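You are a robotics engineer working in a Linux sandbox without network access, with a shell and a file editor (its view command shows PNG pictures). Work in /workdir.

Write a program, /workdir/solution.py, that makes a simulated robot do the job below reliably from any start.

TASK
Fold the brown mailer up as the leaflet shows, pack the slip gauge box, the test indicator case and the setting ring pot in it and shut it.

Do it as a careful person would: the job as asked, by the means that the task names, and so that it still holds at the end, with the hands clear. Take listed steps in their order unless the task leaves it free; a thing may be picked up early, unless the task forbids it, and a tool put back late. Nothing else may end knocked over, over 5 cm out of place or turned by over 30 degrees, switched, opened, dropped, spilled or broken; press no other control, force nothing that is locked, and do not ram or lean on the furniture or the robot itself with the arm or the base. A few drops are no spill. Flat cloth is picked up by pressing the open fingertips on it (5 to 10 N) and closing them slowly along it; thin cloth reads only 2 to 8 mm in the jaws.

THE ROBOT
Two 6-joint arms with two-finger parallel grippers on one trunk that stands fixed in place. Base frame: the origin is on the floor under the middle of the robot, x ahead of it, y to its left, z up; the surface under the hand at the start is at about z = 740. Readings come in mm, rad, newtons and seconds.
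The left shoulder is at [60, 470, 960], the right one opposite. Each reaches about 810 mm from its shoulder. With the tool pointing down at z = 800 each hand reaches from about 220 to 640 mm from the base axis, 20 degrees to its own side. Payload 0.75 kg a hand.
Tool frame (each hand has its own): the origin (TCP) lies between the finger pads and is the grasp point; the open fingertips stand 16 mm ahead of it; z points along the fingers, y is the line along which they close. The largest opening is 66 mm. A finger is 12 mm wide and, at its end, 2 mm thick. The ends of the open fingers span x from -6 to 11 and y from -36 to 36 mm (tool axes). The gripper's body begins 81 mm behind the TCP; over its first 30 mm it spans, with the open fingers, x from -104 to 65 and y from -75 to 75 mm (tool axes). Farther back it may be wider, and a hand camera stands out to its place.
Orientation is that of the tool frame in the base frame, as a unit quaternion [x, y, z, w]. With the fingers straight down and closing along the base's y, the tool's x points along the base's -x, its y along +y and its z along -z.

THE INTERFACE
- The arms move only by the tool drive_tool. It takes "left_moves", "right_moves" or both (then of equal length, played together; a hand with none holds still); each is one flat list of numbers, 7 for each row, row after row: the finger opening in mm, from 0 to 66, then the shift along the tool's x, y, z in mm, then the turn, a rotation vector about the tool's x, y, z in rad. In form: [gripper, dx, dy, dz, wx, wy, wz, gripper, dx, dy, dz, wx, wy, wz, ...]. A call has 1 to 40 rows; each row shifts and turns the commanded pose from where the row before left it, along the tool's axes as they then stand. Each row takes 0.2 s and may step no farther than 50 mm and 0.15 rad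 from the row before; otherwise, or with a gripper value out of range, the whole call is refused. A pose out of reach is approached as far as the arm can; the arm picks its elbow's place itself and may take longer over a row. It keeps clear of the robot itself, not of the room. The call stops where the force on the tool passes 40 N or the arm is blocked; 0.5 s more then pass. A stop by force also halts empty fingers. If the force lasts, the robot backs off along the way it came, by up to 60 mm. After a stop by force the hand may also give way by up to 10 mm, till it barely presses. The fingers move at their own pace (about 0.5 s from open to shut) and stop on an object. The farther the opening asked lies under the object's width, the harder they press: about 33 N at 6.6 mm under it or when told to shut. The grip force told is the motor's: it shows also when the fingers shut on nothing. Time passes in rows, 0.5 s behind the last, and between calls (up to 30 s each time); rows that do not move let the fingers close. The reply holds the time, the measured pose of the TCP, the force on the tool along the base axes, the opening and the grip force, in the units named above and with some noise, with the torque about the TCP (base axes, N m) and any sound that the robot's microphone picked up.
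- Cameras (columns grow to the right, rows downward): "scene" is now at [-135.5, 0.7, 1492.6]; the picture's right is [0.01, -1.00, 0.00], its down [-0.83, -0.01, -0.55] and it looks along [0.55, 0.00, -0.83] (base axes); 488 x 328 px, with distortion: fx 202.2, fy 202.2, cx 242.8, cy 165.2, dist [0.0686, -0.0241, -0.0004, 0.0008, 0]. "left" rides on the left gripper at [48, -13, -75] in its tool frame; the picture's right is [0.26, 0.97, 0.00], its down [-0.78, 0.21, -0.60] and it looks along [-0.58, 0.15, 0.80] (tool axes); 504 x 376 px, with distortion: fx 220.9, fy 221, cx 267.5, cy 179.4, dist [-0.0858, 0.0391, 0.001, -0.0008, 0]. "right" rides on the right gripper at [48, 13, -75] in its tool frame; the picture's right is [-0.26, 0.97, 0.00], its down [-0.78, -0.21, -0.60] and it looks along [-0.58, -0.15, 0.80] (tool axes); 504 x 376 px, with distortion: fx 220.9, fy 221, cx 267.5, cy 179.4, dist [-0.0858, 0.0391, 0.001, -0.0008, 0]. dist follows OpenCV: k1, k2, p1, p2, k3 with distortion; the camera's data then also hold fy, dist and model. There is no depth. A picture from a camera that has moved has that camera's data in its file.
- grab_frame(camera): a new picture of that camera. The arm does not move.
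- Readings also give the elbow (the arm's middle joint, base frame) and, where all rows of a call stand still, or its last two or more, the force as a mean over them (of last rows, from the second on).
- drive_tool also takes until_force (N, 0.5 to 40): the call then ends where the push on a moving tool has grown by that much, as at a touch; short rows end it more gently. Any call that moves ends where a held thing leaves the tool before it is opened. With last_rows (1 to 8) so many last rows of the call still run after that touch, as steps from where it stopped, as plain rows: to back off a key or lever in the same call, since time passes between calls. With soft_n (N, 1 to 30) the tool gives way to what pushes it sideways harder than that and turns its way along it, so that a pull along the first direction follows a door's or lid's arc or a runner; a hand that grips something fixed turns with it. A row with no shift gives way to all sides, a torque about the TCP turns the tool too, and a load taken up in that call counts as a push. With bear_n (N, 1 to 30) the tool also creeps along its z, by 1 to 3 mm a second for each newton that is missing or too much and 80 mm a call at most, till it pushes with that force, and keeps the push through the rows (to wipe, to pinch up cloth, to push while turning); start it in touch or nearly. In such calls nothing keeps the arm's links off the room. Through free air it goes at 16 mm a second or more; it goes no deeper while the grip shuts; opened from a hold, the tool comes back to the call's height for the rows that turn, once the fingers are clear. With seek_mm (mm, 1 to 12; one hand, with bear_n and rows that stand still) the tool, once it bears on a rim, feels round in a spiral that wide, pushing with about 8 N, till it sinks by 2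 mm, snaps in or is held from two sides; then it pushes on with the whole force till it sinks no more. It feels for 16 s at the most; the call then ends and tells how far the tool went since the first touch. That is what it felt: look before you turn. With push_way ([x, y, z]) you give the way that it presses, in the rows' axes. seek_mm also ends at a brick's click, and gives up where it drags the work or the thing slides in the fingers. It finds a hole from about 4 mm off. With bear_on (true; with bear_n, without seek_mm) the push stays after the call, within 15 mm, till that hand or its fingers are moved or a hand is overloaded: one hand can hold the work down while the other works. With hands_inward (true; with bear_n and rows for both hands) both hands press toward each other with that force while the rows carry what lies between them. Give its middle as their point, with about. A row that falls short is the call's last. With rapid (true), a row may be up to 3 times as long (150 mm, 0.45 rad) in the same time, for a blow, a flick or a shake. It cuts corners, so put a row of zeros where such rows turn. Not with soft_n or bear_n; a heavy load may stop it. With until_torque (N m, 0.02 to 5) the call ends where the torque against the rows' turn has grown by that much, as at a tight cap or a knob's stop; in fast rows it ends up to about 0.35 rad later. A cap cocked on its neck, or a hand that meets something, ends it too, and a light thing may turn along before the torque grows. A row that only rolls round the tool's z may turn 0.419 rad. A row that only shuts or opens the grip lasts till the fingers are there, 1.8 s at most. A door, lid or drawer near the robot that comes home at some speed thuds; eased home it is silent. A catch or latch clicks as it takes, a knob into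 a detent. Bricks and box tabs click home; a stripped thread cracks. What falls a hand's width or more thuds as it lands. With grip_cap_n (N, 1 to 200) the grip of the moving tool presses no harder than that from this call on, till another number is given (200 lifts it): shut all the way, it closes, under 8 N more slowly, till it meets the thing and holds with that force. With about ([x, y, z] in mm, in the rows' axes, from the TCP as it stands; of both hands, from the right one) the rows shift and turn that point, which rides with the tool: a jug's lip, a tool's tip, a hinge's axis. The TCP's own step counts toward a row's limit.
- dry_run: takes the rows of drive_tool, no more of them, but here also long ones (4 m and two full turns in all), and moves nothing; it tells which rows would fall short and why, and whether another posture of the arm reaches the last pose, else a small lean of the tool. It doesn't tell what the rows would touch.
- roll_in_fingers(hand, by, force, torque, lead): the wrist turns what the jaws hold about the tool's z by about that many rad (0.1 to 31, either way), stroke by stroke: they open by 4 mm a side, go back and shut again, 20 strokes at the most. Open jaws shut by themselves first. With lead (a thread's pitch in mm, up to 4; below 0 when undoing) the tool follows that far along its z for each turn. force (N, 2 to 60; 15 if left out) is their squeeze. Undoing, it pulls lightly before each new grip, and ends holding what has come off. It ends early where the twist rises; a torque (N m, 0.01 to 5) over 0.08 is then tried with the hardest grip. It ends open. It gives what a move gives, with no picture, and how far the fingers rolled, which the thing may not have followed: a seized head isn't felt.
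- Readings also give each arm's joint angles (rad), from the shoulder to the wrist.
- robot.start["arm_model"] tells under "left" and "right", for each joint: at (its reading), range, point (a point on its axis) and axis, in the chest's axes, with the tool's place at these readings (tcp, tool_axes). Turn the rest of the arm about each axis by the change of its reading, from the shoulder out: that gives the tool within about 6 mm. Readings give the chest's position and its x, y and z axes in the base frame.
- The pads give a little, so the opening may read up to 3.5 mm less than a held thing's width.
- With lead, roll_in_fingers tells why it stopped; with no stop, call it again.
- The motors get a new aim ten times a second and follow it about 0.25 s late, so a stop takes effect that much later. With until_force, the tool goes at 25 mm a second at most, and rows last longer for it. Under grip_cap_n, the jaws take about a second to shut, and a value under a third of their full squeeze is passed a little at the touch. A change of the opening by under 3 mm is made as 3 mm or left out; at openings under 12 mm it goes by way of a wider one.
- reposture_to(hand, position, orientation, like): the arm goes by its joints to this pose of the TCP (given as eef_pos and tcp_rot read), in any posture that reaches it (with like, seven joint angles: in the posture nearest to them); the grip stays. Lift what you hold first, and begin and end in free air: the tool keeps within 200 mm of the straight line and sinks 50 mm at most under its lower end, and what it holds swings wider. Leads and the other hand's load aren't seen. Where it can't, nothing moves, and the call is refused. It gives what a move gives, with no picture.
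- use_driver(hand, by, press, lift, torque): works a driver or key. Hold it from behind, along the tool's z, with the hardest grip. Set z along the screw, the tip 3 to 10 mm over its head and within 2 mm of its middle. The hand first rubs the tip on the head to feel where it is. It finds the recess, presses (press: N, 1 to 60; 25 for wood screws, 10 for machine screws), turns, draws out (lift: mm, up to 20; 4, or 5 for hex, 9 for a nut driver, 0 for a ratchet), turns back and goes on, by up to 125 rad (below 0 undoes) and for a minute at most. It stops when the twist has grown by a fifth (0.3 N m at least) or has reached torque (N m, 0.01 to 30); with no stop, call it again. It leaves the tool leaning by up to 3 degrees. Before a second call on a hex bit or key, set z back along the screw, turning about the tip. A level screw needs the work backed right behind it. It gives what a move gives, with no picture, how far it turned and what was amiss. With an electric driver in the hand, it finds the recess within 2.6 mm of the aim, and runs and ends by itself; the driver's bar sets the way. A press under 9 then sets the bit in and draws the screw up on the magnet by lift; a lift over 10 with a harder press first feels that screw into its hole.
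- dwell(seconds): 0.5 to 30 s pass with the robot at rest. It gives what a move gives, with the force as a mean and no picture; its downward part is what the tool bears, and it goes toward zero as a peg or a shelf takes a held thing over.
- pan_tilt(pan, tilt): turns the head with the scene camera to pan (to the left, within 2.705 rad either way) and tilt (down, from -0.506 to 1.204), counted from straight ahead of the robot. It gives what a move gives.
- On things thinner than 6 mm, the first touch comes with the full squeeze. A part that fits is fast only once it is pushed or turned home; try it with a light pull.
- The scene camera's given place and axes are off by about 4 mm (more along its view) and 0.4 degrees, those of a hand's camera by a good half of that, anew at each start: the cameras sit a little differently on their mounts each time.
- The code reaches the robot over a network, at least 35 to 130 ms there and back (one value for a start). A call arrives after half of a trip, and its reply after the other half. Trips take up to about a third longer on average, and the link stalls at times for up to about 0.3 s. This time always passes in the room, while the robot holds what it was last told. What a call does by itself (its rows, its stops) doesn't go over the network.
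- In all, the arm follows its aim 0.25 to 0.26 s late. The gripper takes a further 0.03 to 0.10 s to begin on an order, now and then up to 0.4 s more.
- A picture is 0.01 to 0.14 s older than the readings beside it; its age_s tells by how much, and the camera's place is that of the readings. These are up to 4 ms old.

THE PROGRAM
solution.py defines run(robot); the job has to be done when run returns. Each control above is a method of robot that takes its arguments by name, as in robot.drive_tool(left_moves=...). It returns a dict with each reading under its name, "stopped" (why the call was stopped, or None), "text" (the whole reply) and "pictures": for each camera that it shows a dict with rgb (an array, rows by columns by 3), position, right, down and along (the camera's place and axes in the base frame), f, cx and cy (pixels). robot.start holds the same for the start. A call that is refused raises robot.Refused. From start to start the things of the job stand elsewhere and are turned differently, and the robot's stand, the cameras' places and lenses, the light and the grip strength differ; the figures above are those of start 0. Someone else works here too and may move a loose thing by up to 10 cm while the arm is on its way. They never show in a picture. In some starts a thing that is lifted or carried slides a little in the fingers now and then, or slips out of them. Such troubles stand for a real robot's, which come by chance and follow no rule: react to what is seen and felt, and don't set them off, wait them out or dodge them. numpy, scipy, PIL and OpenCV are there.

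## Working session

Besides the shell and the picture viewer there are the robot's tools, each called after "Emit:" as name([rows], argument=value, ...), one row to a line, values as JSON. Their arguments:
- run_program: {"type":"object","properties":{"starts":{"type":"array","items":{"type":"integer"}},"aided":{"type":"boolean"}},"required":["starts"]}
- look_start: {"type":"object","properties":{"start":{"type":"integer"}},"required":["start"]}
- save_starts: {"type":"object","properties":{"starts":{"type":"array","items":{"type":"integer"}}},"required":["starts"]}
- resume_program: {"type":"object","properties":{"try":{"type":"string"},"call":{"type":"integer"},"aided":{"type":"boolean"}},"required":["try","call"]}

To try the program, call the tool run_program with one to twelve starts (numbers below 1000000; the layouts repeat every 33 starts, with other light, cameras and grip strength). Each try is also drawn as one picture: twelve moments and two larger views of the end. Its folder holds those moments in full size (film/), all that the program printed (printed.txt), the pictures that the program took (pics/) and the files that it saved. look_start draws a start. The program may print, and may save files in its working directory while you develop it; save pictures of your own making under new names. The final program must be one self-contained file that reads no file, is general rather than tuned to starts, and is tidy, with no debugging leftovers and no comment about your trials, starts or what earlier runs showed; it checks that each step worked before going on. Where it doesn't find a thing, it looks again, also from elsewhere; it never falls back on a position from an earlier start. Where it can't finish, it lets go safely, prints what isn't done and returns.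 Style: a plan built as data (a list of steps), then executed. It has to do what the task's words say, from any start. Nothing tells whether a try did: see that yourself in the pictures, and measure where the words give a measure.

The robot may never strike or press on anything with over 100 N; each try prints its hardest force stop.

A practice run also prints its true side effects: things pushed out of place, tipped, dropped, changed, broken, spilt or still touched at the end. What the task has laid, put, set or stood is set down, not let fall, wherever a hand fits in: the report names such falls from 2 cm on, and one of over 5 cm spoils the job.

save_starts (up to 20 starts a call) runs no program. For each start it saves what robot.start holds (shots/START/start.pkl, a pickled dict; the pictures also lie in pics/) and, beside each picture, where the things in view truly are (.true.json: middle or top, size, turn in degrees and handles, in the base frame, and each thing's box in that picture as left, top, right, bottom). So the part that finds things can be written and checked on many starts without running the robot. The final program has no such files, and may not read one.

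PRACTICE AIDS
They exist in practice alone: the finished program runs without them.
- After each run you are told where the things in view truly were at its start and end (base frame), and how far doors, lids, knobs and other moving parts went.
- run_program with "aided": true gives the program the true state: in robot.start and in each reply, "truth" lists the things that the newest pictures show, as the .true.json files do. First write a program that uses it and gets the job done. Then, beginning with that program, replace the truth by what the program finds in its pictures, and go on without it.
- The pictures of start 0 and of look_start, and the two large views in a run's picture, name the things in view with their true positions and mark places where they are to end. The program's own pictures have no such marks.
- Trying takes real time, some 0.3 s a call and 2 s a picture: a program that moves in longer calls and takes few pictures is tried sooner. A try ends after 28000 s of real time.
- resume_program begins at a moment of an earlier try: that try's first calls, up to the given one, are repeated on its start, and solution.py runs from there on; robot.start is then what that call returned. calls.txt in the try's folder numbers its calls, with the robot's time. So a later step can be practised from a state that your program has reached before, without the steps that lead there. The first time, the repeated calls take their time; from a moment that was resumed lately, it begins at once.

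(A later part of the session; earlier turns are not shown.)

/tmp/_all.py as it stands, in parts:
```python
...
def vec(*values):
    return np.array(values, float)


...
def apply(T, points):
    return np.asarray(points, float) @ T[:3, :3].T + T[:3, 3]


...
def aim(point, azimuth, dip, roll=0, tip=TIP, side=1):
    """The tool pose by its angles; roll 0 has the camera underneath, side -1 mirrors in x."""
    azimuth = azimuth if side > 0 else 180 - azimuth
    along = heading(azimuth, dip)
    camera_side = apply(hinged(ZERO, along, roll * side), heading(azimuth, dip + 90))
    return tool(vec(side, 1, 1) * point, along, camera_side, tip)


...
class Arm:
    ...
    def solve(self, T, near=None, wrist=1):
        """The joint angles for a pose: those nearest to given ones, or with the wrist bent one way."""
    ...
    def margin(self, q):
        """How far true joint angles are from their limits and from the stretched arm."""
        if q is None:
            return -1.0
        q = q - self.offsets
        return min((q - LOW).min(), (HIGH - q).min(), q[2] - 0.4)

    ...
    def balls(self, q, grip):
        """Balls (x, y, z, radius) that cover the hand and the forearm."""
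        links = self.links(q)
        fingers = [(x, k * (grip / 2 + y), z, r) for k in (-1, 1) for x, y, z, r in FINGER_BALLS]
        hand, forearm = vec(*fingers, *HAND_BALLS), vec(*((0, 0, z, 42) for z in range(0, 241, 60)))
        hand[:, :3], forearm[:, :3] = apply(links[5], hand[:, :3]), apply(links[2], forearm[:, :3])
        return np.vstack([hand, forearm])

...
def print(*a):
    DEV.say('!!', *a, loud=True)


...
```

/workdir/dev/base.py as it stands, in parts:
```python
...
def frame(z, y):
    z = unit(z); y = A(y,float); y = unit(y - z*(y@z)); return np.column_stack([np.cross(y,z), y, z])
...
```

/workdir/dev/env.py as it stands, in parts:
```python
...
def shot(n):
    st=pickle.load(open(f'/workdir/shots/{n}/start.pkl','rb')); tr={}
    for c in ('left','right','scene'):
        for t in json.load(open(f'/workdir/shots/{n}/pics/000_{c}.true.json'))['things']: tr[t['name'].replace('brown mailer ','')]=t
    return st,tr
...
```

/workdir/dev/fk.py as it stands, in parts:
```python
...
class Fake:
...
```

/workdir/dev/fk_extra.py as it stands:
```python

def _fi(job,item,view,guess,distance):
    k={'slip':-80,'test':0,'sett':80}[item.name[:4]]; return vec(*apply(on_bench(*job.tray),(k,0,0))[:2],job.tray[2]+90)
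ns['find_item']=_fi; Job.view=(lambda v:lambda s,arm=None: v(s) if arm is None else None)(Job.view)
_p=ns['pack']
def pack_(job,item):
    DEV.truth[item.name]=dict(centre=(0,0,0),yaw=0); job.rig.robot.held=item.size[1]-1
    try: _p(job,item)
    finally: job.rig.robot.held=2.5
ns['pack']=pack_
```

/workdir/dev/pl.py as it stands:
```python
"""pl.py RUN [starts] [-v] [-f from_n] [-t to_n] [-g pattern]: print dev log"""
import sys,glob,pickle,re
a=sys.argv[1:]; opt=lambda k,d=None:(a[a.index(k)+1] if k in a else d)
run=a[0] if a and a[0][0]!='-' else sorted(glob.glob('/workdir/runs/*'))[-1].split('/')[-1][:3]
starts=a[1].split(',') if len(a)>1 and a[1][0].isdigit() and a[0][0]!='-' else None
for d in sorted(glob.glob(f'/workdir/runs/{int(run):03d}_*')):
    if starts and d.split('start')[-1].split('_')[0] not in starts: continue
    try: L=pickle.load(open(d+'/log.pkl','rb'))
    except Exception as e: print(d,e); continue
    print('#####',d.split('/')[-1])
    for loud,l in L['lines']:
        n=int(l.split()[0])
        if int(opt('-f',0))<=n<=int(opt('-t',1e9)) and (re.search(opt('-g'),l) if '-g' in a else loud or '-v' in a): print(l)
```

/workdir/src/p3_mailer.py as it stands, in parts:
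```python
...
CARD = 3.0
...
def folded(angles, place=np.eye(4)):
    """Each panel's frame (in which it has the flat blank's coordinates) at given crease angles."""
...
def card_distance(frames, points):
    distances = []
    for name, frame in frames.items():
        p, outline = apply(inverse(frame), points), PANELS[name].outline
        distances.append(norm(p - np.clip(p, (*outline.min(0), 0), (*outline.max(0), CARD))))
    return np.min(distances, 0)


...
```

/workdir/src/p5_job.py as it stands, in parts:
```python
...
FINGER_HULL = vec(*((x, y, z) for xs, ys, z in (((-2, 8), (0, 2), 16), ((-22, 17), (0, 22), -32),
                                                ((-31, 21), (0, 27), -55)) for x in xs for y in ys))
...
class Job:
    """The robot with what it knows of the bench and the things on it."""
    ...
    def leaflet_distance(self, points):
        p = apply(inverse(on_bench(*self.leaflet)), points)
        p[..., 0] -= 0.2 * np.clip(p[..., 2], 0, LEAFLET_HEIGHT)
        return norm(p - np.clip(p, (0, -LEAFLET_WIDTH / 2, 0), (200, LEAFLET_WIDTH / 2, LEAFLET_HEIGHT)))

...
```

View /workdir/runs/072_start6/film.png

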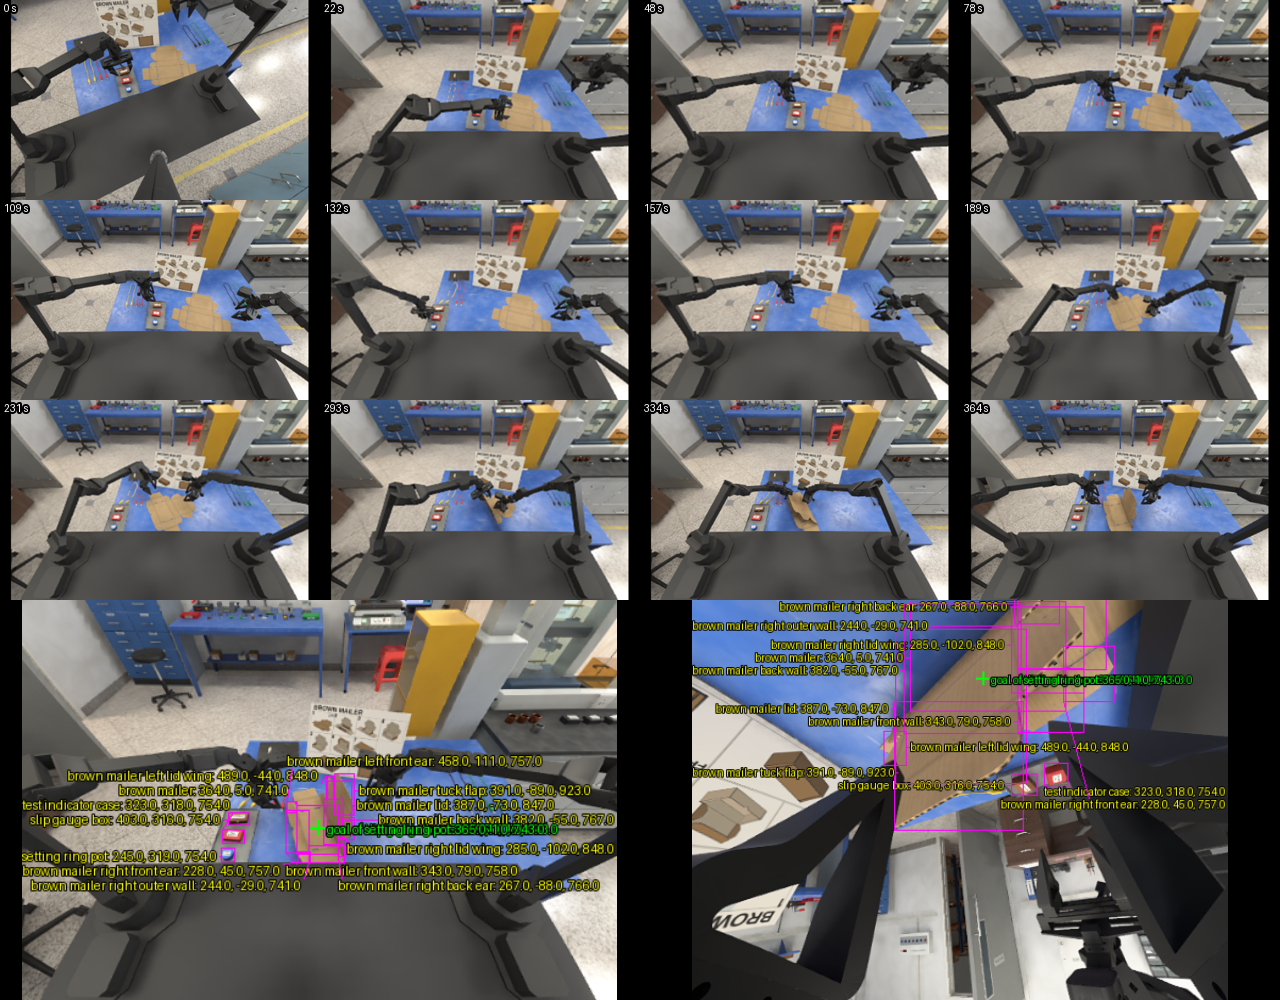

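```bash
cd /workdir; cat > /tmp/a.py <<'E'
exec(open('/workdir/dev/env.py').read())
for n in range(33):
    P=set(); T=None
    for c in ('left','right','scene'):
        for t in json.load(open(f'/workdir/shots/{n}/pics/000_{c}.true.json'))['things']:
            if 'plug' in t['name']: P.add((int(t['centre'][0]),int(t['centre'][1])))
    st,tr=shot(n); L=sorted(p for p in P if p[1]>0); R=sorted(p for p in P if p[1]<0); t=tr.get('outgoing tray') or tr.get('test indicator case') or {}
    m=tr.get('brown mailer',{})
    print(n,'L',L[:1],[p[1] for p in L[1:]],'R',R[-1:],'tray',t.get('centre',[0,0])[:2],t.get('yaw'),'blank',m.get('centre',[0,0])[:2],m.get('yaw'))
E
python3 /tmp/a.py; python3 dev/pl.py 72 -g ' top r| held r' | cut -c1-120;  python3 dev/pl.py 71 -g ' top r' | cut -c1-120; python3 dev/pl.py 72 -g 'dragged' | cut -c1-90 | grep -v '#'
```

```text
0 L [] [] R [] tray [440.0, 142.0] 0.0 blank [403.0, -262.0] -102.0
1 L [] [] R [] tray [444.0, 86.0] -103.0 blank [305.0, -253.0] -70.0
2 L [] [] R [] tray [499.0, 58.0] -107.0 blank [398.0, -346.0] -82.0
3 L [(502, 145)] [] R [] tray [446.0, 7.0] -94.0 blank [360.0, -369.0] -96.0
4 L [] [] R [] tray [487.0, 37.0] -93.0 blank [387.0, -242.0] -88.0
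5 L [] [] R [] tray [475.0, 61.0] 88.0 blank [403.0, -304.0] -82.0
6 L [(452, 145)] [185] R [] tray [358.0, 19.0] -95.0 blank [312.0, -312.0] -107.0
7 L [] [] R [] tray [487.0, 136.0] -100.0 blank [361.0, -150.0] -81.0
8 L [(552, 245)] [] R [] tray [382.0, 180.0] 173.0 blank [432.0, -245.0] -132.0
9 L [] [] R [] tray [474.0, 218.0] -95.0 blank [352.0, -125.0] -106.0
10 L [] [] R [] tray [483.0, 175.0] 92.0 blank [396.0, -139.0] -88.0
11 L [] [] R [] tray [420.0, 42.0] -88.0 blank [460.0, -292.0] -176.0
12 L [] [] R [] tray [410.0, 133.0] -86.0 blank [368.0, -233.0] -105.0
13 L [] [] R [] tray [384.0, 94.0] -157.0 blank [417.0, -262.0] -79.0
14 L [(502, 345)] [] R [] tray [502.0, 211.0] 79.0 blank [339.0, -64.0] -86.0
15 L [] [] R [] tray [436.0, 94.0] 20.0 blank [479.0, -287.0] -108.0
16 L [] [] R [] tray [411.0, 172.0] -81.0 blank [321.0, -134.0] -90.0
17 L [(552, 245)] [285] R [] tray [405.0, 133.0] -91.0 blank [426.0, -152.0] -106.0
18 L [] [] R [] tray [445.0, 90.0] -88.0 blank [430.0, -258.0] -90.0
19 L [(552, 295)] [] R [] tray [503.0, 135.0] -100.0 blank [340.0, -209.0] -82.0
20 L [(602, 195)] [] R [] tray [427.0, 141.0] -31.0 blank [463.0, -187.0] -122.0
21 L [] [] R [(502, -575)] tray [471.0, 62.0] -95.0 blank [348.0, -287.0] -95.0
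22 L [] [] R [] tray [508.0, 134.0] 91.0 blank [364.0, -213.0] -79.0
23 L [] [] R [] tray [466.0, 155.0] -97.0 blank [366.0, -157.0] -60.0
24 L [(552, 345)] [385, 430] R [] tray [473.0, 246.0] -93.0 blank [348.0, -96.0] -87.0
25 L [] [] R [] tray [395.0, 46.0] -93.0 blank [436.0, -322.0] -70.0
26 L [] [] R [] tray [499.0, 226.0] 82.0 blank [358.0, -87.0] -54.0
27 L [] [] R [] tray [379.0, 61.0] -86.0 blank [369.0, -233.0] -105.0
28 L [(602, 295)] [335, 380, 420] R [] tray [437.0, 250.0] 164.0 blank [389.0, -111.0] -93.0
29 L [(552, 345)] [] R [] tray [472.0, 211.0] -109.0 blank [360.0, -80.0] -70.0
30 L [] [] R [] tray [430.0, 151.0] -84.0 blank [394.0, -284.0] -77.0
31 L [] [] R [] tray [533.0, 52.0] 90.0 blank [471.0, -247.0] 129.0
32 L [] [] R [] tray [497.0, 111.0] -108.0 blank [353.0, -146.0] -138.0
##### 072_start11
190  top r -66,15,34 e-1,-0,13 F18,12,28 g0.0 box2,-5,-1 t0 F=42 B=145 L=2 lbe=-13
191  held r -66,9,21 e-1,-7,1 F-1,3,12 g0.0 box2,-5,-1 t0 F=42 B=161 L=2 lbe=-74
##### 072_start26
209  top r -69,19,31 e-4,3,11 F11,8,23 g0.0 box-0,-0,0 t0 F=42 B=143 L=2 lbe=-10
210  held r -69,13,22 e-4,-2,2 F-4,2,12 g0.0 box-0,-0,0 t0 F=42 B=157 L=2 lbe=-58 rbe=-58
##### 072_start28
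196  top r -65,14,33 e-0,-2,13 F19,11,29 g0.0 box-1,-2,-1 t0 F=40 B=144 L=2 lbe=-13
197  held r -65,7,21 e-0,-8,0 F-1,3,12 g0.0 box-1,-2,-1 t0 F=40 B=161 L=2 lbe=-75 rbe=-75
##### 072_start3
192  top r -66,14,32 e-1,-2,12 F19,11,28 g0.0 box2,-4,0 t0 F=41 B=144 L=2 lbe=-11
193  held r -66,7,21 e-1,-8,0 F-3,3,11 g0.0 box2,-4,0 t0 F=41 B=160 L=2 lbe=-72
##### 072_start31
230  top r -69,18,33 e-4,3,13 F14,10,25 g0.0 box-1,-1,-1 t0 F=42 B=144 L=2 lbe=-12
231  held r -69,12,22 e-4,-4,2 F-4,2,10 g0.0 box-1,-1,-1 t0 F=42 B=160 L=2 lbe=-70
##### 072_start6
##### 071_start14
204  top r -66,15,33 e-1,-0,12 F17,12,28 g0.0 box-1,-1,-1 t0 F=42 B=144 L=2 lbe=-11
##### 071_start26
209  top r -69,18,31 e-4,3,11 F13,8,23 g0.0 box-1,0,-1 t0 F=42 B=143 L=2 lbe=-11
##### 071_start28
183  top r -65,14,34 e0,-2,13 F18,9,27 g0.0 box-1,-0,-0 t0 F=40 B=144 L=2 lbe=-12
##### 071_start3
200  top r -65,14,32 e0,-2,12 F19,12,29 g0.0 box1,-5,0 t0 F=41 B=144 L=2 lbe=-11
##### 071_start31
222  top r -70,20,32 e-5,4,12 F12,9,25 g0.0 box-2,-1,-0 t0 F=42 B=143 L=2 lbe=-11
##### 071_start6
225  top r -65,12,35 e-0,-4,14 F18,10,30 g0.0 box1,-3,0 t0 F=39 B=145 L=2 lbe=-14
67  dragged r 17,-71,4 e-7,8,1 F1,4,13 g0.0 box8,-108,-2 t0 
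80  dragged r -67,98,5 e-5,10,2 F3,4,16 g0.0 box27,-112,20 t0 
93  dragged r -19,205,5 e-3,9,2 F5,2,17 g0.0 box1,-32,4 t0 
86  dragged r 47,-112,1 e-0,-2,-2 F-1,2,-2 g0.0 box26,69,-35 t0 
99  dragged r 147,15,6 e6,5,3 F7,-7,19 g0.0 box-13,-18,-47 t0 
112  dragged r 104,116,5 e-3,3,2 F-1,-0,4 g0.0 box-20,-28,-9 t0 
86  dragged r 120,62,7 e3,7,4 F-0,1,-1 g0.0 box-52,20,-51 t0 
99  dragged r 30,217,7 e-3,6,4 F-2,2,4 g0.0 box-6,-14,-9 t0 
69  dragged r -162,69,6 e8,7,3 F7,-3,20 g0.0 box-158,19,-1 t0 
82  dragged r 20,-10,5 e2,6,2 F1,1,3 g0.0 box-147,-23,-50 t0 
95  dragged r 6,223,6 e-1,6,3 F1,0,5 g0.0 box-20,-12,-6 t0 
107  dragged r -71,94,8 e-8,3,5 F2,6,19 g0.0 box87,-68,40 t0 
120  dragged r -44,196,8 e-6,9,5 F0,4,16 g0.0 box19,-31,14 t0 
133  dragged r 18,239,8 e-4,1,5 F-1,-0,4 g0.0 box26,2,2 t0 
103  dragged r -145,51,6 e4,6,3 F7,-4,20 g0.0 box-145,-1,-3 t0 
116  dragged r 41,24,6 e-1,-3,3 F5,-4,22 g0.0 box-130,-22,-48 t0 
```

```bash
cd /workdir; cat > /tmp/a.py <<'E'
import sys; sys.argv=['x']
exec(open('/workdir/dev/fk.py').read().split("v='-v'")[0])
F=Fake(14); j=Job(F); arm=j.left
HULL=vec(*((x,y,z) for x in (-38,0,29) for y in np.linspace(-75,75,7) for z in (-81,-105)),*((x,y,z) for x in (-104,-70) for y in (-32,32) for z in (-100,-160)),*((x,y,z) for x in (30,65) for y in (-25,25) for z in (-70,-110)),*(FINGER_HULL*(1,1,1)),*(FINGER_HULL*(1,-1,1)))
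def lidroom(T):
    P=apply(T,HULL)
    return min(card_distance({k:v for k,v in folded(dict(back=a,front=40)).items() if k in ('lid','tuck','left wing','left back ear','left front ear','front')},P).min() for a in range(110,166,5))
for leaf,site in (((640,-145,-16),(393,-39,-159.5)),((640,-145,-16),(391,-18,-147)),((640,-145,-16),(405,-45,-164)),((670,5,-2),(400,-36,-154)),((800,0,0),(421,-38,-154)),((800,0,0),(415,-55,-147))):
    j.leaflet=vec(*leaf); j.place=site; out=[]
    for x in (-165,-180):
      for az in (65,72,79,86):
        for roll in (-45,-25,0):
          for dip in (45,):
            T=aim((x,-15,CARD),az,dip,roll); q=arm.solve(j.rig.frame@T)
            if arm.margin(q)<0.05: continue
            B=arm.balls(q,0); out.append((x,az,roll,round(lidroom(T)),round((j.leaflet_distance(B[:,:3])-B[:,3]).min()),round(arm.margin(q),2)))
    print(leaf,site,'now az',-73-site[2],round(lidroom(aim((-165,-15,CARD),-73-site[2],45,-45)))); print('  ',*out)
E
python3 /tmp/a.py
```

```text
(640, -145, -16) (393, -39, -159.5) now az 86.5 1
   (-165, 65, 0, 10, 94, np.float64(0.05)) (-165, 72, -45, 4, 101, np.float64(0.12)) (-165, 72, -25, 5, 110, np.float64(0.12)) (-165, 72, 0, 4, 104, np.float64(0.13)) (-165, 79, -45, 0, 111, np.float64(0.17)) (-165, 79, -25, 0, 122, np.float64(0.18)) (-165, 79, 0, 0, 115, np.float64(0.18)) (-165, 86, -45, 2, 121, np.float64(0.22)) (-165, 86, -25, 0, 135, np.float64(0.22)) (-165, 86, 0, 0, 126, np.float64(0.22)) (-180, 72, -45, 9, 90, np.float64(0.08)) (-180, 72, -25, 8, 101, np.float64(0.08)) (-180, 72, 0, 10, 94, np.float64(0.09)) (-180, 79, -45, 4, 100, np.float64(0.14)) (-180, 79, -25, 3, 113, np.float64(0.14)) (-180, 79, 0, 4, 105, np.float64(0.15)) (-180, 86, -45, 2, 111, np.float64(0.19)) (-180, 86, -25, 2, 123, np.float64(0.19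)) (-180, 86, 0, 0, 116, np.float64(0.19))
(640, -145, -16) (391, -18, -147) now az 74 3
   (-165, 65, -45, 8, 152, np.float64(0.3)) (-165, 65, -25, 8, 164, np.float64(0.3)) (-165, 65, 0, 10, 157, np.float64(0.3)) (-165, 72, -45, 4, 162, np.float64(0.34)) (-165, 72, -25, 5, 172, np.float64(0.34)) (-165, 72, 0, 4, 168, np.float64(0.34)) (-165, 79, -45, 0, 172, np.float64(0.37)) (-165, 79, -25, 0, 174, np.float64(0.37)) (-165, 79, 0, 0, 174, np.float64(0.37)) (-165, 86, -45, 2, 175, np.float64(0.39)) (-165, 86, -25, 0, 175, np.float64(0.39)) (-165, 86, 0, 0, 174, np.float64(0.39)) (-180, 65, -45, 15, 146, np.float64(0.28)) (-180, 65, -25, 14, 157, np.float64(0.28)) (-180, 65, 0, 15, 153, np.float64(0.28)) (-180, 72, -45, 9, 157, np.float64(0.32)) (-180, 72, -25, 8, 163, np.float64(0.32)) (-180, 72, 0, 10, 163, np.float64(0.32)) (-180, 79, -45, 4, 165, np.float64(0.35)) (-180, 79, -25, 3, 164, np.float64(0.35)) (-180, 79, 0, 4, 164, np.float64(0.35)) (-180, 86, -45, 2, 166, np.float64(0.37)) (-180, 86, -25, 2, 165, np.float64(0.38)) (-180, 86, 0, 0, 165, np.float64(0.38))
(640, -145, -16) (405, -45, -164) now az 91 0
   (-165, 86, -45, 2, 92, np.float64(0.1)) (-165, 86, -25, 0, 103, np.float64(0.1)) (-165, 86, 0, 0, 96, np.float64(0.1)) (-180, 86, -45, 2, 80, np.float64(0.05)) (-180, 86, -25, 2, 92, np.float64(0.06)) (-180, 86, 0, 0, 85, np.float64(0.06))
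(670, 5, -2) (400, -36, -154) now az 81 0
   (-165, 65, -45, 8, 67, np.float64(0.14)) (-165, 65, -25, 8, 66, np.float64(0.14)) (-165, 65, 0, 10, 67, np.float64(0.15)) (-165, 72, -45, 4, 76, np.float64(0.2)) (-165, 72, -25, 5, 78, np.float64(0.2)) (-165, 72, 0, 4, 77, np.float64(0.2)) (-165, 79, -45, 0, 85, np.float64(0.24)) (-165, 79, -25, 0, 90, np.float64(0.24)) (-165, 79, 0, 0, 87, np.float64(0.24)) (-165, 86, -45, 2, 95, np.float64(0.27)) (-165, 86, -25, 0, 102, np.float64(0.27)) (-165, 86, 0, 0, 98, np.float64(0.28)) (-180, 65, -45, 15, 54, np.float64(0.11)) (-180, 65, -25, 14, 53, np.float64(0.11)) (-180, 65, 0, 15, 54, np.float64(0.11)) (-180, 72, -45, 9, 62, np.float64(0.17)) (-180, 72, -25, 8, 65, np.float64(0.17)) (-180, 72, 0, 10, 64, np.float64(0.17)) (-180, 79, -45, 4, 72, np.float64(0.21)) (-180, 79, -25, 3, 77, np.float64(0.22)) (-180, 79, 0, 4, 74, np.float64(0.22)) (-180, 86, -45, 2, 82, np.float64(0.25)) (-180, 86, -25, 2, 89, np.float64(0.25)) (-180, 86, 0, 0, 85, np.float64(0.25))
(800, 0, 0) (421, -38, -154) now az 81 0
   (-165, 65, -45, 8, 172, np.float64(0.06)) (-165, 65, -25, 8, 171, np.float64(0.06)) (-165, 65, 0, 10, 172, np.float64(0.07)) (-165, 72, -45, 4, 181, np.float64(0.13)) (-165, 72, -25, 5, 182, np.float64(0.13)) (-165, 72, 0, 4, 182, np.float64(0.13)) (-165, 79, -45, 0, 190, np.float64(0.18)) (-165, 79, -25, 0, 194, np.float64(0.18)) (-165, 79, 0, 0, 192, np.float64(0.18)) (-165, 86, -45, 2, 199, np.float64(0.22)) (-165, 86, -25, 0, 206, np.float64(0.22)) (-165, 86, 0, 0, 202, np.float64(0.22)) (-180, 72, -45, 9, 167, np.float64(0.09)) (-180, 72, -25, 8, 169, np.float64(0.09)) (-180, 72, 0, 10, 168, np.float64(0.1)) (-180, 79, -45, 4, 176, np.float64(0.15)) (-180, 79, -25, 3, 181, np.float64(0.15)) (-180, 79, 0, 4, 178, np.float64(0.15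)) (-180, 86, -45, 2, 186, np.float64(0.19)) (-180, 86, -25, 2, 193, np.float64(0.19)) (-180, 86, 0, 0, 189, np.float64(0.2))
(800, 0, 0) (415, -55, -147) now az 74 3
   (-165, 65, -45, 8, 198, np.float64(0.18)) (-165, 65, -25, 8, 200, np.float64(0.18)) (-165, 65, 0, 10, 199, np.float64(0.19)) (-165, 72, -45, 4, 207, np.float64(0.23)) (-165, 72, -25, 5, 212, np.float64(0.23)) (-165, 72, 0, 4, 209, np.float64(0.23)) (-165, 79, -45, 0, 217, np.float64(0.26)) (-165, 79, -25, 0, 224, np.float64(0.26)) (-165, 79, 0, 0, 220, np.float64(0.26)) (-165, 86, -45, 2, 227, np.float64(0.29)) (-165, 86, -25, 0, 236, np.float64(0.29)) (-165, 86, 0, 0, 231, np.float64(0.29)) (-180, 65, -45, 15, 186, np.float64(0.16)) (-180, 65, -25, 14, 187, np.float64(0.16)) (-180, 65, 0, 15, 187, np.float64(0.16)) (-180, 72, -45, 9, 195, np.float64(0.2)) (-180, 72, -25, 8, 199, np.float64(0.21)) (-180, 72, 0, 10, 197, np.float64(0.21)) (-180, 79, -45, 4, 204, np.float64(0.24)) (-180, 79, -25, 3, 211, np.float64(0.24)) (-180, 79, 0, 4, 207, np.float64(0.25)) (-180, 86, -45, 2, 214, np.float64(0.27)) (-180, 86, -25, 2, 224, np.float64(0.27)) (-180, 86, 0, 0, 218, np.float64(0.27))
```

```bash
cd /workdir; ls; ls src dev; wc -l src/*.py; ls runs 2>/dev/null | tail -20
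```

```text
__pycache__
dev
pics
runs
shots
solution.py
src
start0
dev:
b.sh
base.py
bot.py
cal24.py
coll.py
drift.py
e1.py
e10.py
e11.py
e12.py
e13.py
e14.py
e15.py
e16.py
e17.py
e18.py
e19.py
e2.py
e20.py
e21.py
e22.py
e23.py
e24.py
e25.py
e26.py
e27.py
e28.py
e29.py
e3.py
e30.py
e31.py
e32.py
e33.py
e34.py
e4.py
e5.py
e6.py
e7.py
e8.py
e9.py
ed.py
env.py
fake.py
fk.py
fk_extra.py
flat.py
grid.py
lg.py
lib1.py
lib2.py
mk.sh
model.py
mont.py
pl.py
plan.py
pq.sh
pr.sh
pw.sh
rs.py
s1.py
s1a.py
s2.py
s3.py
s4.py
s5.py
s6.py
s7.py
tr.py
txt.py

src:
d_dev.py
p1_geometry.py
p2_arms.py
p3_mailer.py
p4_vision.py
p5_job.py
p6_fold.py
p7_pack.py
p8_plan.py
x1.py
  105 src/d_dev.py
  130 src/p1_geometry.py
  322 src/p2_arms.py
  120 src/p3_mailer.py
  232 src/p4_vision.py
  230 src/p5_job.py
  475 src/p6_fold.py
  252 src/p7_pack.py
  114 src/p8_plan.py
   29 src/x1.py
 2009 total
069_start31
069_start9
070_start14
070_start26
070_start28
070_start3
070_start31
070_start9
071_start14
071_start26
071_start28
071_start3
071_start31
071_start6
072_start11
072_start26
072_start28
072_start3
072_start31
072_start6
```

```bash
cd /workdir; cat src/p1*.py src/p2*.py
```

```text
"""Folds the brown mailer, packs the three gauges in it and shuts it.

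Lengths are in mm, forces in N, moments in N mm, hinge and aiming angles in degrees and joint angles
in rad. The mailer's frame has its origin on the bench under the middle of the base, x to the right,
y toward the lid and z up. The job itself is the list PLAN at the end of the file.
"""
import itertools
from collections import namedtuple

import cv2
import numpy as np
from scipy import ndimage, optimize
from scipy.spatial.transform import Rotation


# ---------------------------------------------------------------------------------------- geometry

X, Y, UP = np.eye(3)
ZERO = np.zeros(3)
BENCH = 740.0
ramp = np.interp


class Setback(Exception):
    """Something did not go as it should; the step is looked at again and repeated."""


def vec(*values):
    return np.array(values, float)


def sin(degrees):
    return np.sin(np.radians(degrees))


def cos(degrees):
    return np.cos(np.radians(degrees))


def norm(v):
    return np.linalg.norm(v, axis=-1)


def unit(v):
    return np.asarray(v, float) / norm(v)[..., None]


def wrap(degrees, period=360):
    return (degrees + period / 2) % period - period / 2


def pose(rotation=None, position=ZERO):
    T = np.eye(4)
    if rotation is not None:
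        T[:3, :3] = rotation
    T[:3, 3] = position
    return T


def twist(turn, position=ZERO):
    """The pose given by a rotation vector in rad and a shift."""
    return pose(cv2.Rodrigues(np.array(turn, float))[0], position)


def turn_of(T):
    return Rotation.from_matrix(T[:3, :3]).as_rotvec()


def inverse(T):
    return pose(T[:3, :3].T, -T[:3, :3].T @ T[:3, 3])


def apply(T, points):
    return np.asarray(points, float) @ T[:3, :3].T + T[:3, 3]


def shifted(T, shift):
    return pose(T[:3, :3], T[:3, 3] + shift)


def hinged(point, axis, degrees):
    """The turn about a line."""
    T = twist(unit(axis) * np.radians(degrees))
    return shifted(T, point - apply(T, point))


def between(T0, T1, share):
    return shifted(T0 @ twist(share * turn_of(inverse(T0) @ T1)), share * (T1 - T0)[:3, 3])


def on_bench(x, y, yaw):
    return twist(np.radians(yaw) * UP, (x, y, BENCH))


def place_of(T):
    """x, y and yaw of a pose on the bench."""
    return vec(T[0, 3], T[1, 3], np.degrees(np.arctan2(T[1, 0], T[0, 0])))


def heading(azimuth, dip):
    return vec(cos(azimuth) * cos(dip), sin(azimuth) * cos(dip), -sin(dip))


TIP = vec(3, 0, 16)


def tool(point, along, camera_side, tip=TIP):
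    """The tool pose that points one way, has its camera on a given side and its tip at a point."""
    z = unit(along)
    y = unit(np.cross(z, camera_side))
    R = np.column_stack([np.cross(y, z), y, z])
    return pose(R, point - R @ tip)


def aim(point, azimuth, dip, roll=0, tip=TIP, side=1):
    """The tool pose by its angles; roll 0 has the camera underneath, side -1 mirrors in x."""
    azimuth = azimuth if side > 0 else 180 - azimuth
    along = heading(azimuth, dip)
    camera_side = apply(hinged(ZERO, along, roll * side), heading(azimuth, dip + 90))
    return tool(vec(side, 1, 1) * point, along, camera_side, tip)


def finger(T, toward, grip):
    """In tool axes, the tip of the finger that lies toward a direction."""
    return TIP + Y * grip / 2 * np.sign(T[:3, 1] @ toward)


def with_finger(T, toward, grip, point):
    """The tool turned as T with the tip of the finger that lies toward a direction at a point."""
    return shifted(T, point - apply(T, finger(T, toward, grip)))


# ---------------------------------------------------------------------------------------- the arms

LOW = vec(-3.05, -1.815, 0.035, -3.05, -1.83, -3.05)
HIGH = vec(3.05, 1.22, 3.106, 3.05, 2.199, 3.05)
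ELBOW = vec(59.55, 0, 300)
FOREARM, HAND = 300.0, 199.7
MASSES = vec(0, 0.79, 0.32, 0.41, 0.11, 0.85)
MASS_CENTRES = vec((0, 0, 0), (20, 0, 200), (0, 0, 105), (0, 0, 50), (0, 0, 45), (-15, 0, -100))
COMPLIANCE = vec(15, 3.3, 3.8, 10, 7, 40) / 1000
FINGER_BALLS = ((3, 2, 10, 6), (0, 6, -6, 11), (-2, 11, -28, 18), (-5, 15, -58, 25))
HAND_BALLS = [(-5, y, -97, 34) for y in (-50, -17, 17, 50)] + [
    (-72, 0, -130, 42), (42, 0, -91, 33), (0, 0, -135, 46), (0, 0, -190, 46)]

# A point of a path: the tool's pose, the force that it is to exert there, and the finger opening.
Way = namedtuple('Way', 'pose force grip', defaults=(ZERO, None))


class Arm:
    """One arm: its kinematics, its calibration and where it has been sent."""

    def __init__(self, rig, name, side):
        self.rig, self.name, self.side = rig, name, side
        self.shoulder = vec(60, 470 * side, 960)
        self.lens_mount = tool(vec(47.7, -12.7 * side, -75), vec(-0.5764, 0.153 * side, 0.8027),
                               vec(0.2566 * side, 0.9665, 0), ZERO) @ twist(-0.0015 * X)
        self.offsets = np.zeros(6)      # the true joint angles less their readings
        self.mount_error = np.eye(4)
        self.grip = 66.0
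        self.rest()

    def links(self, q):
        s = self.side
        joints = ((-s * UP, self.shoulder), (Y, ZERO), (Y, ELBOW), (-s * UP, 200 * UP),
                  (Y, (FOREARM - 200) * UP), (-s * UP, HAND * UP))
        frames = [twist(axis * angle, at) for (axis, at), angle in zip(joints, q)]
        return list(itertools.accumulate(frames, np.matmul))

    def forward(self, q):
        return self.links(q)[-1]

    def solve(self, T, near=None, wrist=1):
        """The joint angles for a pose: those nearest to given ones, or with the wrist bent one way."""
        w = T[:3, 3] - HAND * T[:3, 2] - self.shoulder
        upper = norm(ELBOW)
        c = (w @ w - upper ** 2 - FOREARM ** 2) / (2 * upper * FOREARM)
        if abs(c) > 1:
            return None
        yaw, bend, lead = np.arctan2(w[1], w[0]), np.arccos(c), np.arctan2(ELBOW[0], ELBOW[2])
        lift = (np.arctan2(norm(w[:2]), w[2]) - lead
                - np.arctan2(FOREARM * np.sin(bend), upper + FOREARM * c))
        M = (twist(yaw * UP) @ twist((lift + bend + lead) * Y)).T @ T
        s = self.side
        both = [vec(-s * yaw, lift, bend + lead, -s * np.arctan2(k * M[1, 2], k * M[0, 2]),
                    k * np.arccos(np.clip(M[2, 2], -1, 1)), -s * np.arctan2(k * M[2, 1], -k * M[2, 0]))
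                for k in (wrist, -wrist)]
        return both[0] if near is None else min(both, key=lambda q: np.abs(q - near).sum())

    def margin(self, q):
        """How far true joint angles are from their limits and from the stretched arm."""
        if q is None:
            return -1.0
        q = q - self.offsets
        return min((q - LOW).min(), (HIGH - q).min(), q[2] - 0.4)

    def can(self, *poses, wrist=1):
        """Whether the hand can go through poses one after the other, with some room at its joints."""
        joints = [self.solve(self.rig.frame @ T, wrist=wrist) for T in poses]
        return min(map(self.margin, joints)) > 0.08 and np.abs(np.diff(joints, axis=0)).max() < 1.5

    def loads(self, q, force=ZERO):
        """For each joint: its sag, its lag by friction, and how far it yields to a force at the tip."""
        links = self.links(q)
        s = self.side
        axes = vec(*(T[:3, 1] if i in (1, 2, 4) else -s * T[:3, 2] for i, T in enumerate(links)))
        origins = vec(*(T[:3, 3] for T in links))
        moments = vec(*(m * apply(T, c) for m, T, c in zip(MASSES, links, MASS_CENTRES)))
        levers = np.cumsum(moments[::-1], 0)[::-1] - np.cumsum(MASSES[::-1])[::-1, None] * origins
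        weight = (np.cross(levers / 1000, -9.81 * UP) * axes).sum(1)
        return vec(vec(1, 0, 8, 0, 0, 1) + vec(0, 2.3, 0, 10, 8, 40) * weight,
                   vec(1.7, 5 + 1.1 * abs(weight[1]), 6.4, 3.8, 4, 2.2),
                   COMPLIANCE * (np.cross(axes, apply(links[-1], TIP) - origins) @ force)) / 1000

    def aim_for(self, q, force):
        """The command under which the soft joints rest at q while the tip exerts a force."""
        sag, lag, give = self.loads(q, force)
        self.drag = np.clip(self.drag + (q + give - self.strained) / 0.002, -1, 1)
        self.q, self.force, self.strained = q, force, q + give
        self.command = self.forward(self.strained + self.drag * lag - sag + self.trim)
        return self.command

    def holding_command(self):
        """The command that the robot takes after a stop: the one that keeps the arm where it is."""
        q = self.reading()
        return self.forward(q - self.loads(q)[0])

    def reading(self):
        """The joint readings, refined by the reading of the tool's position."""
        reply = self.rig.reply
        q = np.delete(vec(*reply[self.name + '_joint angles']), 2)
        finer = self.solve(pose(self.forward(q)[:3, :3], reply[self.name + '_eef_pos']), q)
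        return q if finer is None or np.abs(finer - q).max() > 0.006 else finer

    def rest(self):
        """Takes the measured pose for the commanded one, as the robot does after a stop."""
        self.q = self.strained = self.reading()
        self.drag, self.trim, self.force = np.zeros(6), np.zeros(6), ZERO
        self.command, self.adrift = self.holding_command(), True

    def learn(self, share=1.0):
        """Corrects the coming commands by how far the arm now rests from where it was sent."""
        self.trim = self.trim + share * (self.q - self.reading())

    @property
    def goal(self):
        return inverse(self.rig.frame) @ self.forward(self.q + self.offsets)

    @property
    def at(self):
        return inverse(self.rig.frame) @ self.forward(self.reading() + self.offsets)

    @property
    def width(self):
        return self.rig.reply[self.name + '_grip_width']

    @property
    def other(self):
        return self.rig.right if self.side > 0 else self.rig.left

    def balls(self, q, grip):
        """Balls (x, y, z, radius) that cover the hand and the forearm."""
        links = self.links(q)
        fingers = [(x, k * (grip / 2 + y), z, r) for k in (-1, 1) for x, y, z, r in FINGER_BALLS]
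        hand, forearm = vec(*fingers, *HAND_BALLS), vec(*((0, 0, z, 42) for z in range(0, 241, 60)))
        hand[:, :3], forearm[:, :3] = apply(links[5], hand[:, :3]), apply(links[2], forearm[:, :3])
        return np.vstack([hand, forearm])

    def move(self, *ways, grip=None, **options):
        if grip is not None:
            self.grip = grip
        self.rig.move({self: ways}, **options)

    def set_grip(self, grip):
        """Opens or shuts the fingers where the hand stands and gives the opening that they reach."""
        self.move(Way(self.goal, self.rig.frame[:3, :3].T @ self.force), grip=grip, settle=3)
        return self.width

    def jump(self, q):
        """Goes by the joints to true joint angles; this also sets the command absolutely."""
        self.trim, self.adrift = np.zeros(6), False
        T = self.aim_for(q - self.offsets, ZERO)
        self.rig.call('reposture_to', hand=self.name, position=T[:3, 3].tolist(),
                      orientation=Rotation.from_matrix(T[:3, :3]).as_quat().tolist(),
                      like=np.insert(self.q, 2, 0).tolist())

    def raised(self, q, height):
        """Joint angles on the way straight up from q, drawn in where the arm would be too short."""
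        T, path = self.forward(q), [q]
        inward = unit((self.shoulder - T[:3, 3]) * (1, 1, 0))
        for z in np.arange(30, height + 1, 30):
            options = (self.solve(shifted(T, z * UP + d * inward), path[-1]) for d in (0, z / 2))
            step = next((o for o in options if self.margin(o) > 0 and abs(o - path[-1]).max() < 0.5
                         and o[4] * np.sign(q[4]) > min(0.15, abs(q[4]))), None)
            if step is None:
                return None
            path.append(step)
        return path

    def route(self, goal, grip):
        """A way to true joint angles that keeps clear: up, across by the joints, and down."""
        start = self.q + self.offsets
        other = self.other.balls(self.other.q + self.other.offsets, self.other.grip)
        ups = {h: self.raised(start, h) for h in (0, 60, 120, 210)}
        downs = {h: self.raised(goal, h) for h in (0, 60, 120, 210)}
        aside = self.solve(aim((300, 330 * self.side, 1060), -25 * self.side, 70))
        best, best_room = None, -8
        for up, down, detour in sorted(itertools.product(ups, downs, (0, 400)), key=sum):
            if ups[up] is None or downs[down] is None:
                continue
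            across = [ups[up][-1], *([aside] if detour else []), downs[down][-1]]
            steps = (np.linspace(a, b, 14)[1:] for a, b in zip(across, across[1:]))
            path = np.vstack([ups[up], *steps, downs[down][::-1]])
            balls = vec(*(self.balls(q, grip) for q in path))
            room = self.rig.room(balls, other)
            gone = np.r_[0, np.cumsum(norm(np.diff(balls[..., :3], axis=0)).mean(1))]
            wanted = np.minimum(20, np.minimum(room[0] + gone / 6, room[-1] + (gone[-1] - gone) / 6) - 3)
            if (room - wanted).min() > best_room:
                best, best_room = (ups[up], across, downs[down][::-1]), (room - wanted).min()
            if best_room >= 0:
                break
        if best is None:
            raise Setback(f'the {self.name} hand has no clear way')
        return best

    def travel(self, T, grip=None, wrist=1):
        """Goes through free air to a pose."""
        goal = self.solve(self.rig.frame @ T, wrist=wrist)
        if self.margin(goal) < 0:
            raise Setback(f'the {self.name} hand cannot reach')
        grip = self.grip if grip is None else grip
        up, across, down = self.route(goal, max(grip, self.grip, self.width))
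        self.trim = np.zeros(6)
        pending = up[1:]
        for a, b in zip(across, across[1:]):
            if a[4] * b[4] > 0 and min(abs(a[4]), abs(b[4])) > 0.25:
                A, B = self.forward(a), self.forward(b)
                rows = max(norm(turn_of(inverse(A) @ B)) / 0.2, norm((A - B)[:3, 3]) / 60,
                           np.abs(a - b).max() / 0.22)
                pending += list(np.linspace(a, b, int(rows) + 2)[1:])
            else:
                self.follow(pending, grip)
                self.jump(b)
                pending = []
        self.follow(pending + down[1:], grip)

    def follow(self, path, grip):
        if path or grip != self.grip:
            poses = [inverse(self.rig.frame) @ self.forward(q) for q in path]
            self.move(*poses or [self.goal], grip=grip, step=42, turn=0.13)


class Rig:
    """Both arms. Paths are given in the frame self.frame."""

    def __init__(self, robot):
        self.robot, self.reply = robot, robot.start
        self.frame = np.eye(4)
        self.obstacles = []     # functions that give the distance of points from a thing
        self.clicks = 0
        self.left, self.right = Arm(self, 'left', 1), Arm(self, 'right', -1)
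        self.arms = (self.left, self.right)

    def call(self, name, **arguments):
        try:
            reply = getattr(self.robot, name)(**arguments)
        except self.robot.Refused as refusal:
            for arm in self.arms:
                arm.rest()
            raise Setback(f'refused: {refusal}')
        DEV.called(self, name, arguments, reply)  #dev
        if 'left_eef_pos' in reply:
            self.reply = reply
        self.clicks += sum(line.count('click') for line in reply['text'].splitlines() if 'heard' in line)
        return reply

    def wait(self, seconds):
        self.call('dwell', seconds=seconds)

    def room(self, balls, other):
        """For each set of balls, its least distance from the bench, the stand and everything else."""
        centres = balls[..., :3]
        stand = np.hypot(np.maximum(centres[..., 0] - 165, 0), np.maximum(centres[..., 2] - 850, 0))
        distances = [centres[..., 2] - BENCH - 15, stand,
                     (norm(centres[..., None, :] - other[:, :3]) - other[:, 3]).min(-1)]
        distances += [distance(centres) for distance in self.obstacles]
        return (np.min(distances, 0) - balls[..., 3]).min(-1)

    def commands(self, paths, step, turn):
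        """For each row, each arm's opening and commanded pose; the arms keep in time."""
        rows = []
        for i in range(max(map(len, paths.values()))):
            legs, count = {}, 1
            for arm, ways in paths.items():
                way = ways[min(i, len(ways) - 1)]
                way = way if isinstance(way, Way) else Way(way)
                a = Way(arm.forward(arm.q + arm.offsets), arm.force, arm.grip)
                b = Way(self.frame @ way.pose, self.frame[:3, :3] @ way.force,
                        arm.grip if way.grip is None else way.grip)
                legs[arm] = a, b
                count = max(count, norm((a.pose - b.pose)[:3, 3]) / step, norm(a.force - b.force) / 4,
                            norm(turn_of(inverse(a.pose) @ b.pose)) / turn)
            done = 0
            while done < 1 - 1e-9:
                for part in (1, 2, 4, 8, 16):
                    share = min(1, done + 1 / np.ceil(count - 1e-6) / part)
                    joints = {arm: arm.solve(between(a.pose, b.pose, share), arm.q)
                              for arm, (a, b) in legs.items()}
                    for arm, q in joints.items():
                        if arm.margin(q) < 0:
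                            raise Setback(f'the {arm.name} hand cannot follow its path')
                    if all(abs(q - arm.offsets - arm.q).max() < 0.25 for arm, q in joints.items()):
                        break
                done = share
                for arm, (a, b) in legs.items():
                    arm.grip = a.grip + (b.grip - a.grip) * share
                    arm.aim_for(joints[arm] - arm.offsets, a.force + (b.force - a.force) * share)
                rows.append({arm: (arm.grip, arm.command) for arm in self.arms})
        return rows

    def move(self, paths, step=34.0, turn=0.11, settle=0, carrying=False):
        """Moves one or both arms along lists of poses or Ways."""
        before = {arm: dict(vars(arm)) for arm in self.arms}
        try:
            rows = self.commands(paths, step, turn)
        except Setback:
            for arm in self.arms:
                vars(arm).update(before[arm])
            raise
        rows += rows[-1:] * settle
        told, moving = {arm: before[arm]['command'] for arm in self.arms}, list(paths)
        while rows:
            moves, sent = {arm.name + '_moves': [] for arm in moving}, []
            while rows and len(sent) < 40:
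                changes = {arm: inverse(told[arm]) @ rows[0][arm][1] for arm in moving}
                size = max(max(norm(T[:3, 3]) / 49, norm(turn_of(T)) / 0.145) for T in changes.values())
                for arm, change in changes.items():
                    change = between(np.eye(4), change, 1 / max(1, np.ceil(size)))
                    told[arm] = told[arm] @ change
                    numbers = (np.clip(rows[0][arm][0], 0, 66), *change[:3, 3], *turn_of(change))
                    moves[arm.name + '_moves'] += map(float, numbers)
                sent.append(rows.pop(0) if size <= 1 else rows[0])
            reply = self.call('drive_tool', **moves)
            stopped = reply['stopped'] or ''
            if 'left the tool' in stopped and not carrying:
                rows = sent[int(stopped.split('row ')[1].split()[0].strip(':')) - 1:] + rows
                told, moving = {arm: arm.holding_command() for arm in self.arms}, self.arms
                self.left.adrift = self.right.adrift = True
            elif stopped or 'out of reach' in reply['text']:
                for arm in self.arms:
                    arm.rest()
                raise Setback(stopped.split(';')[0] or 'a pose was out of reach')
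```

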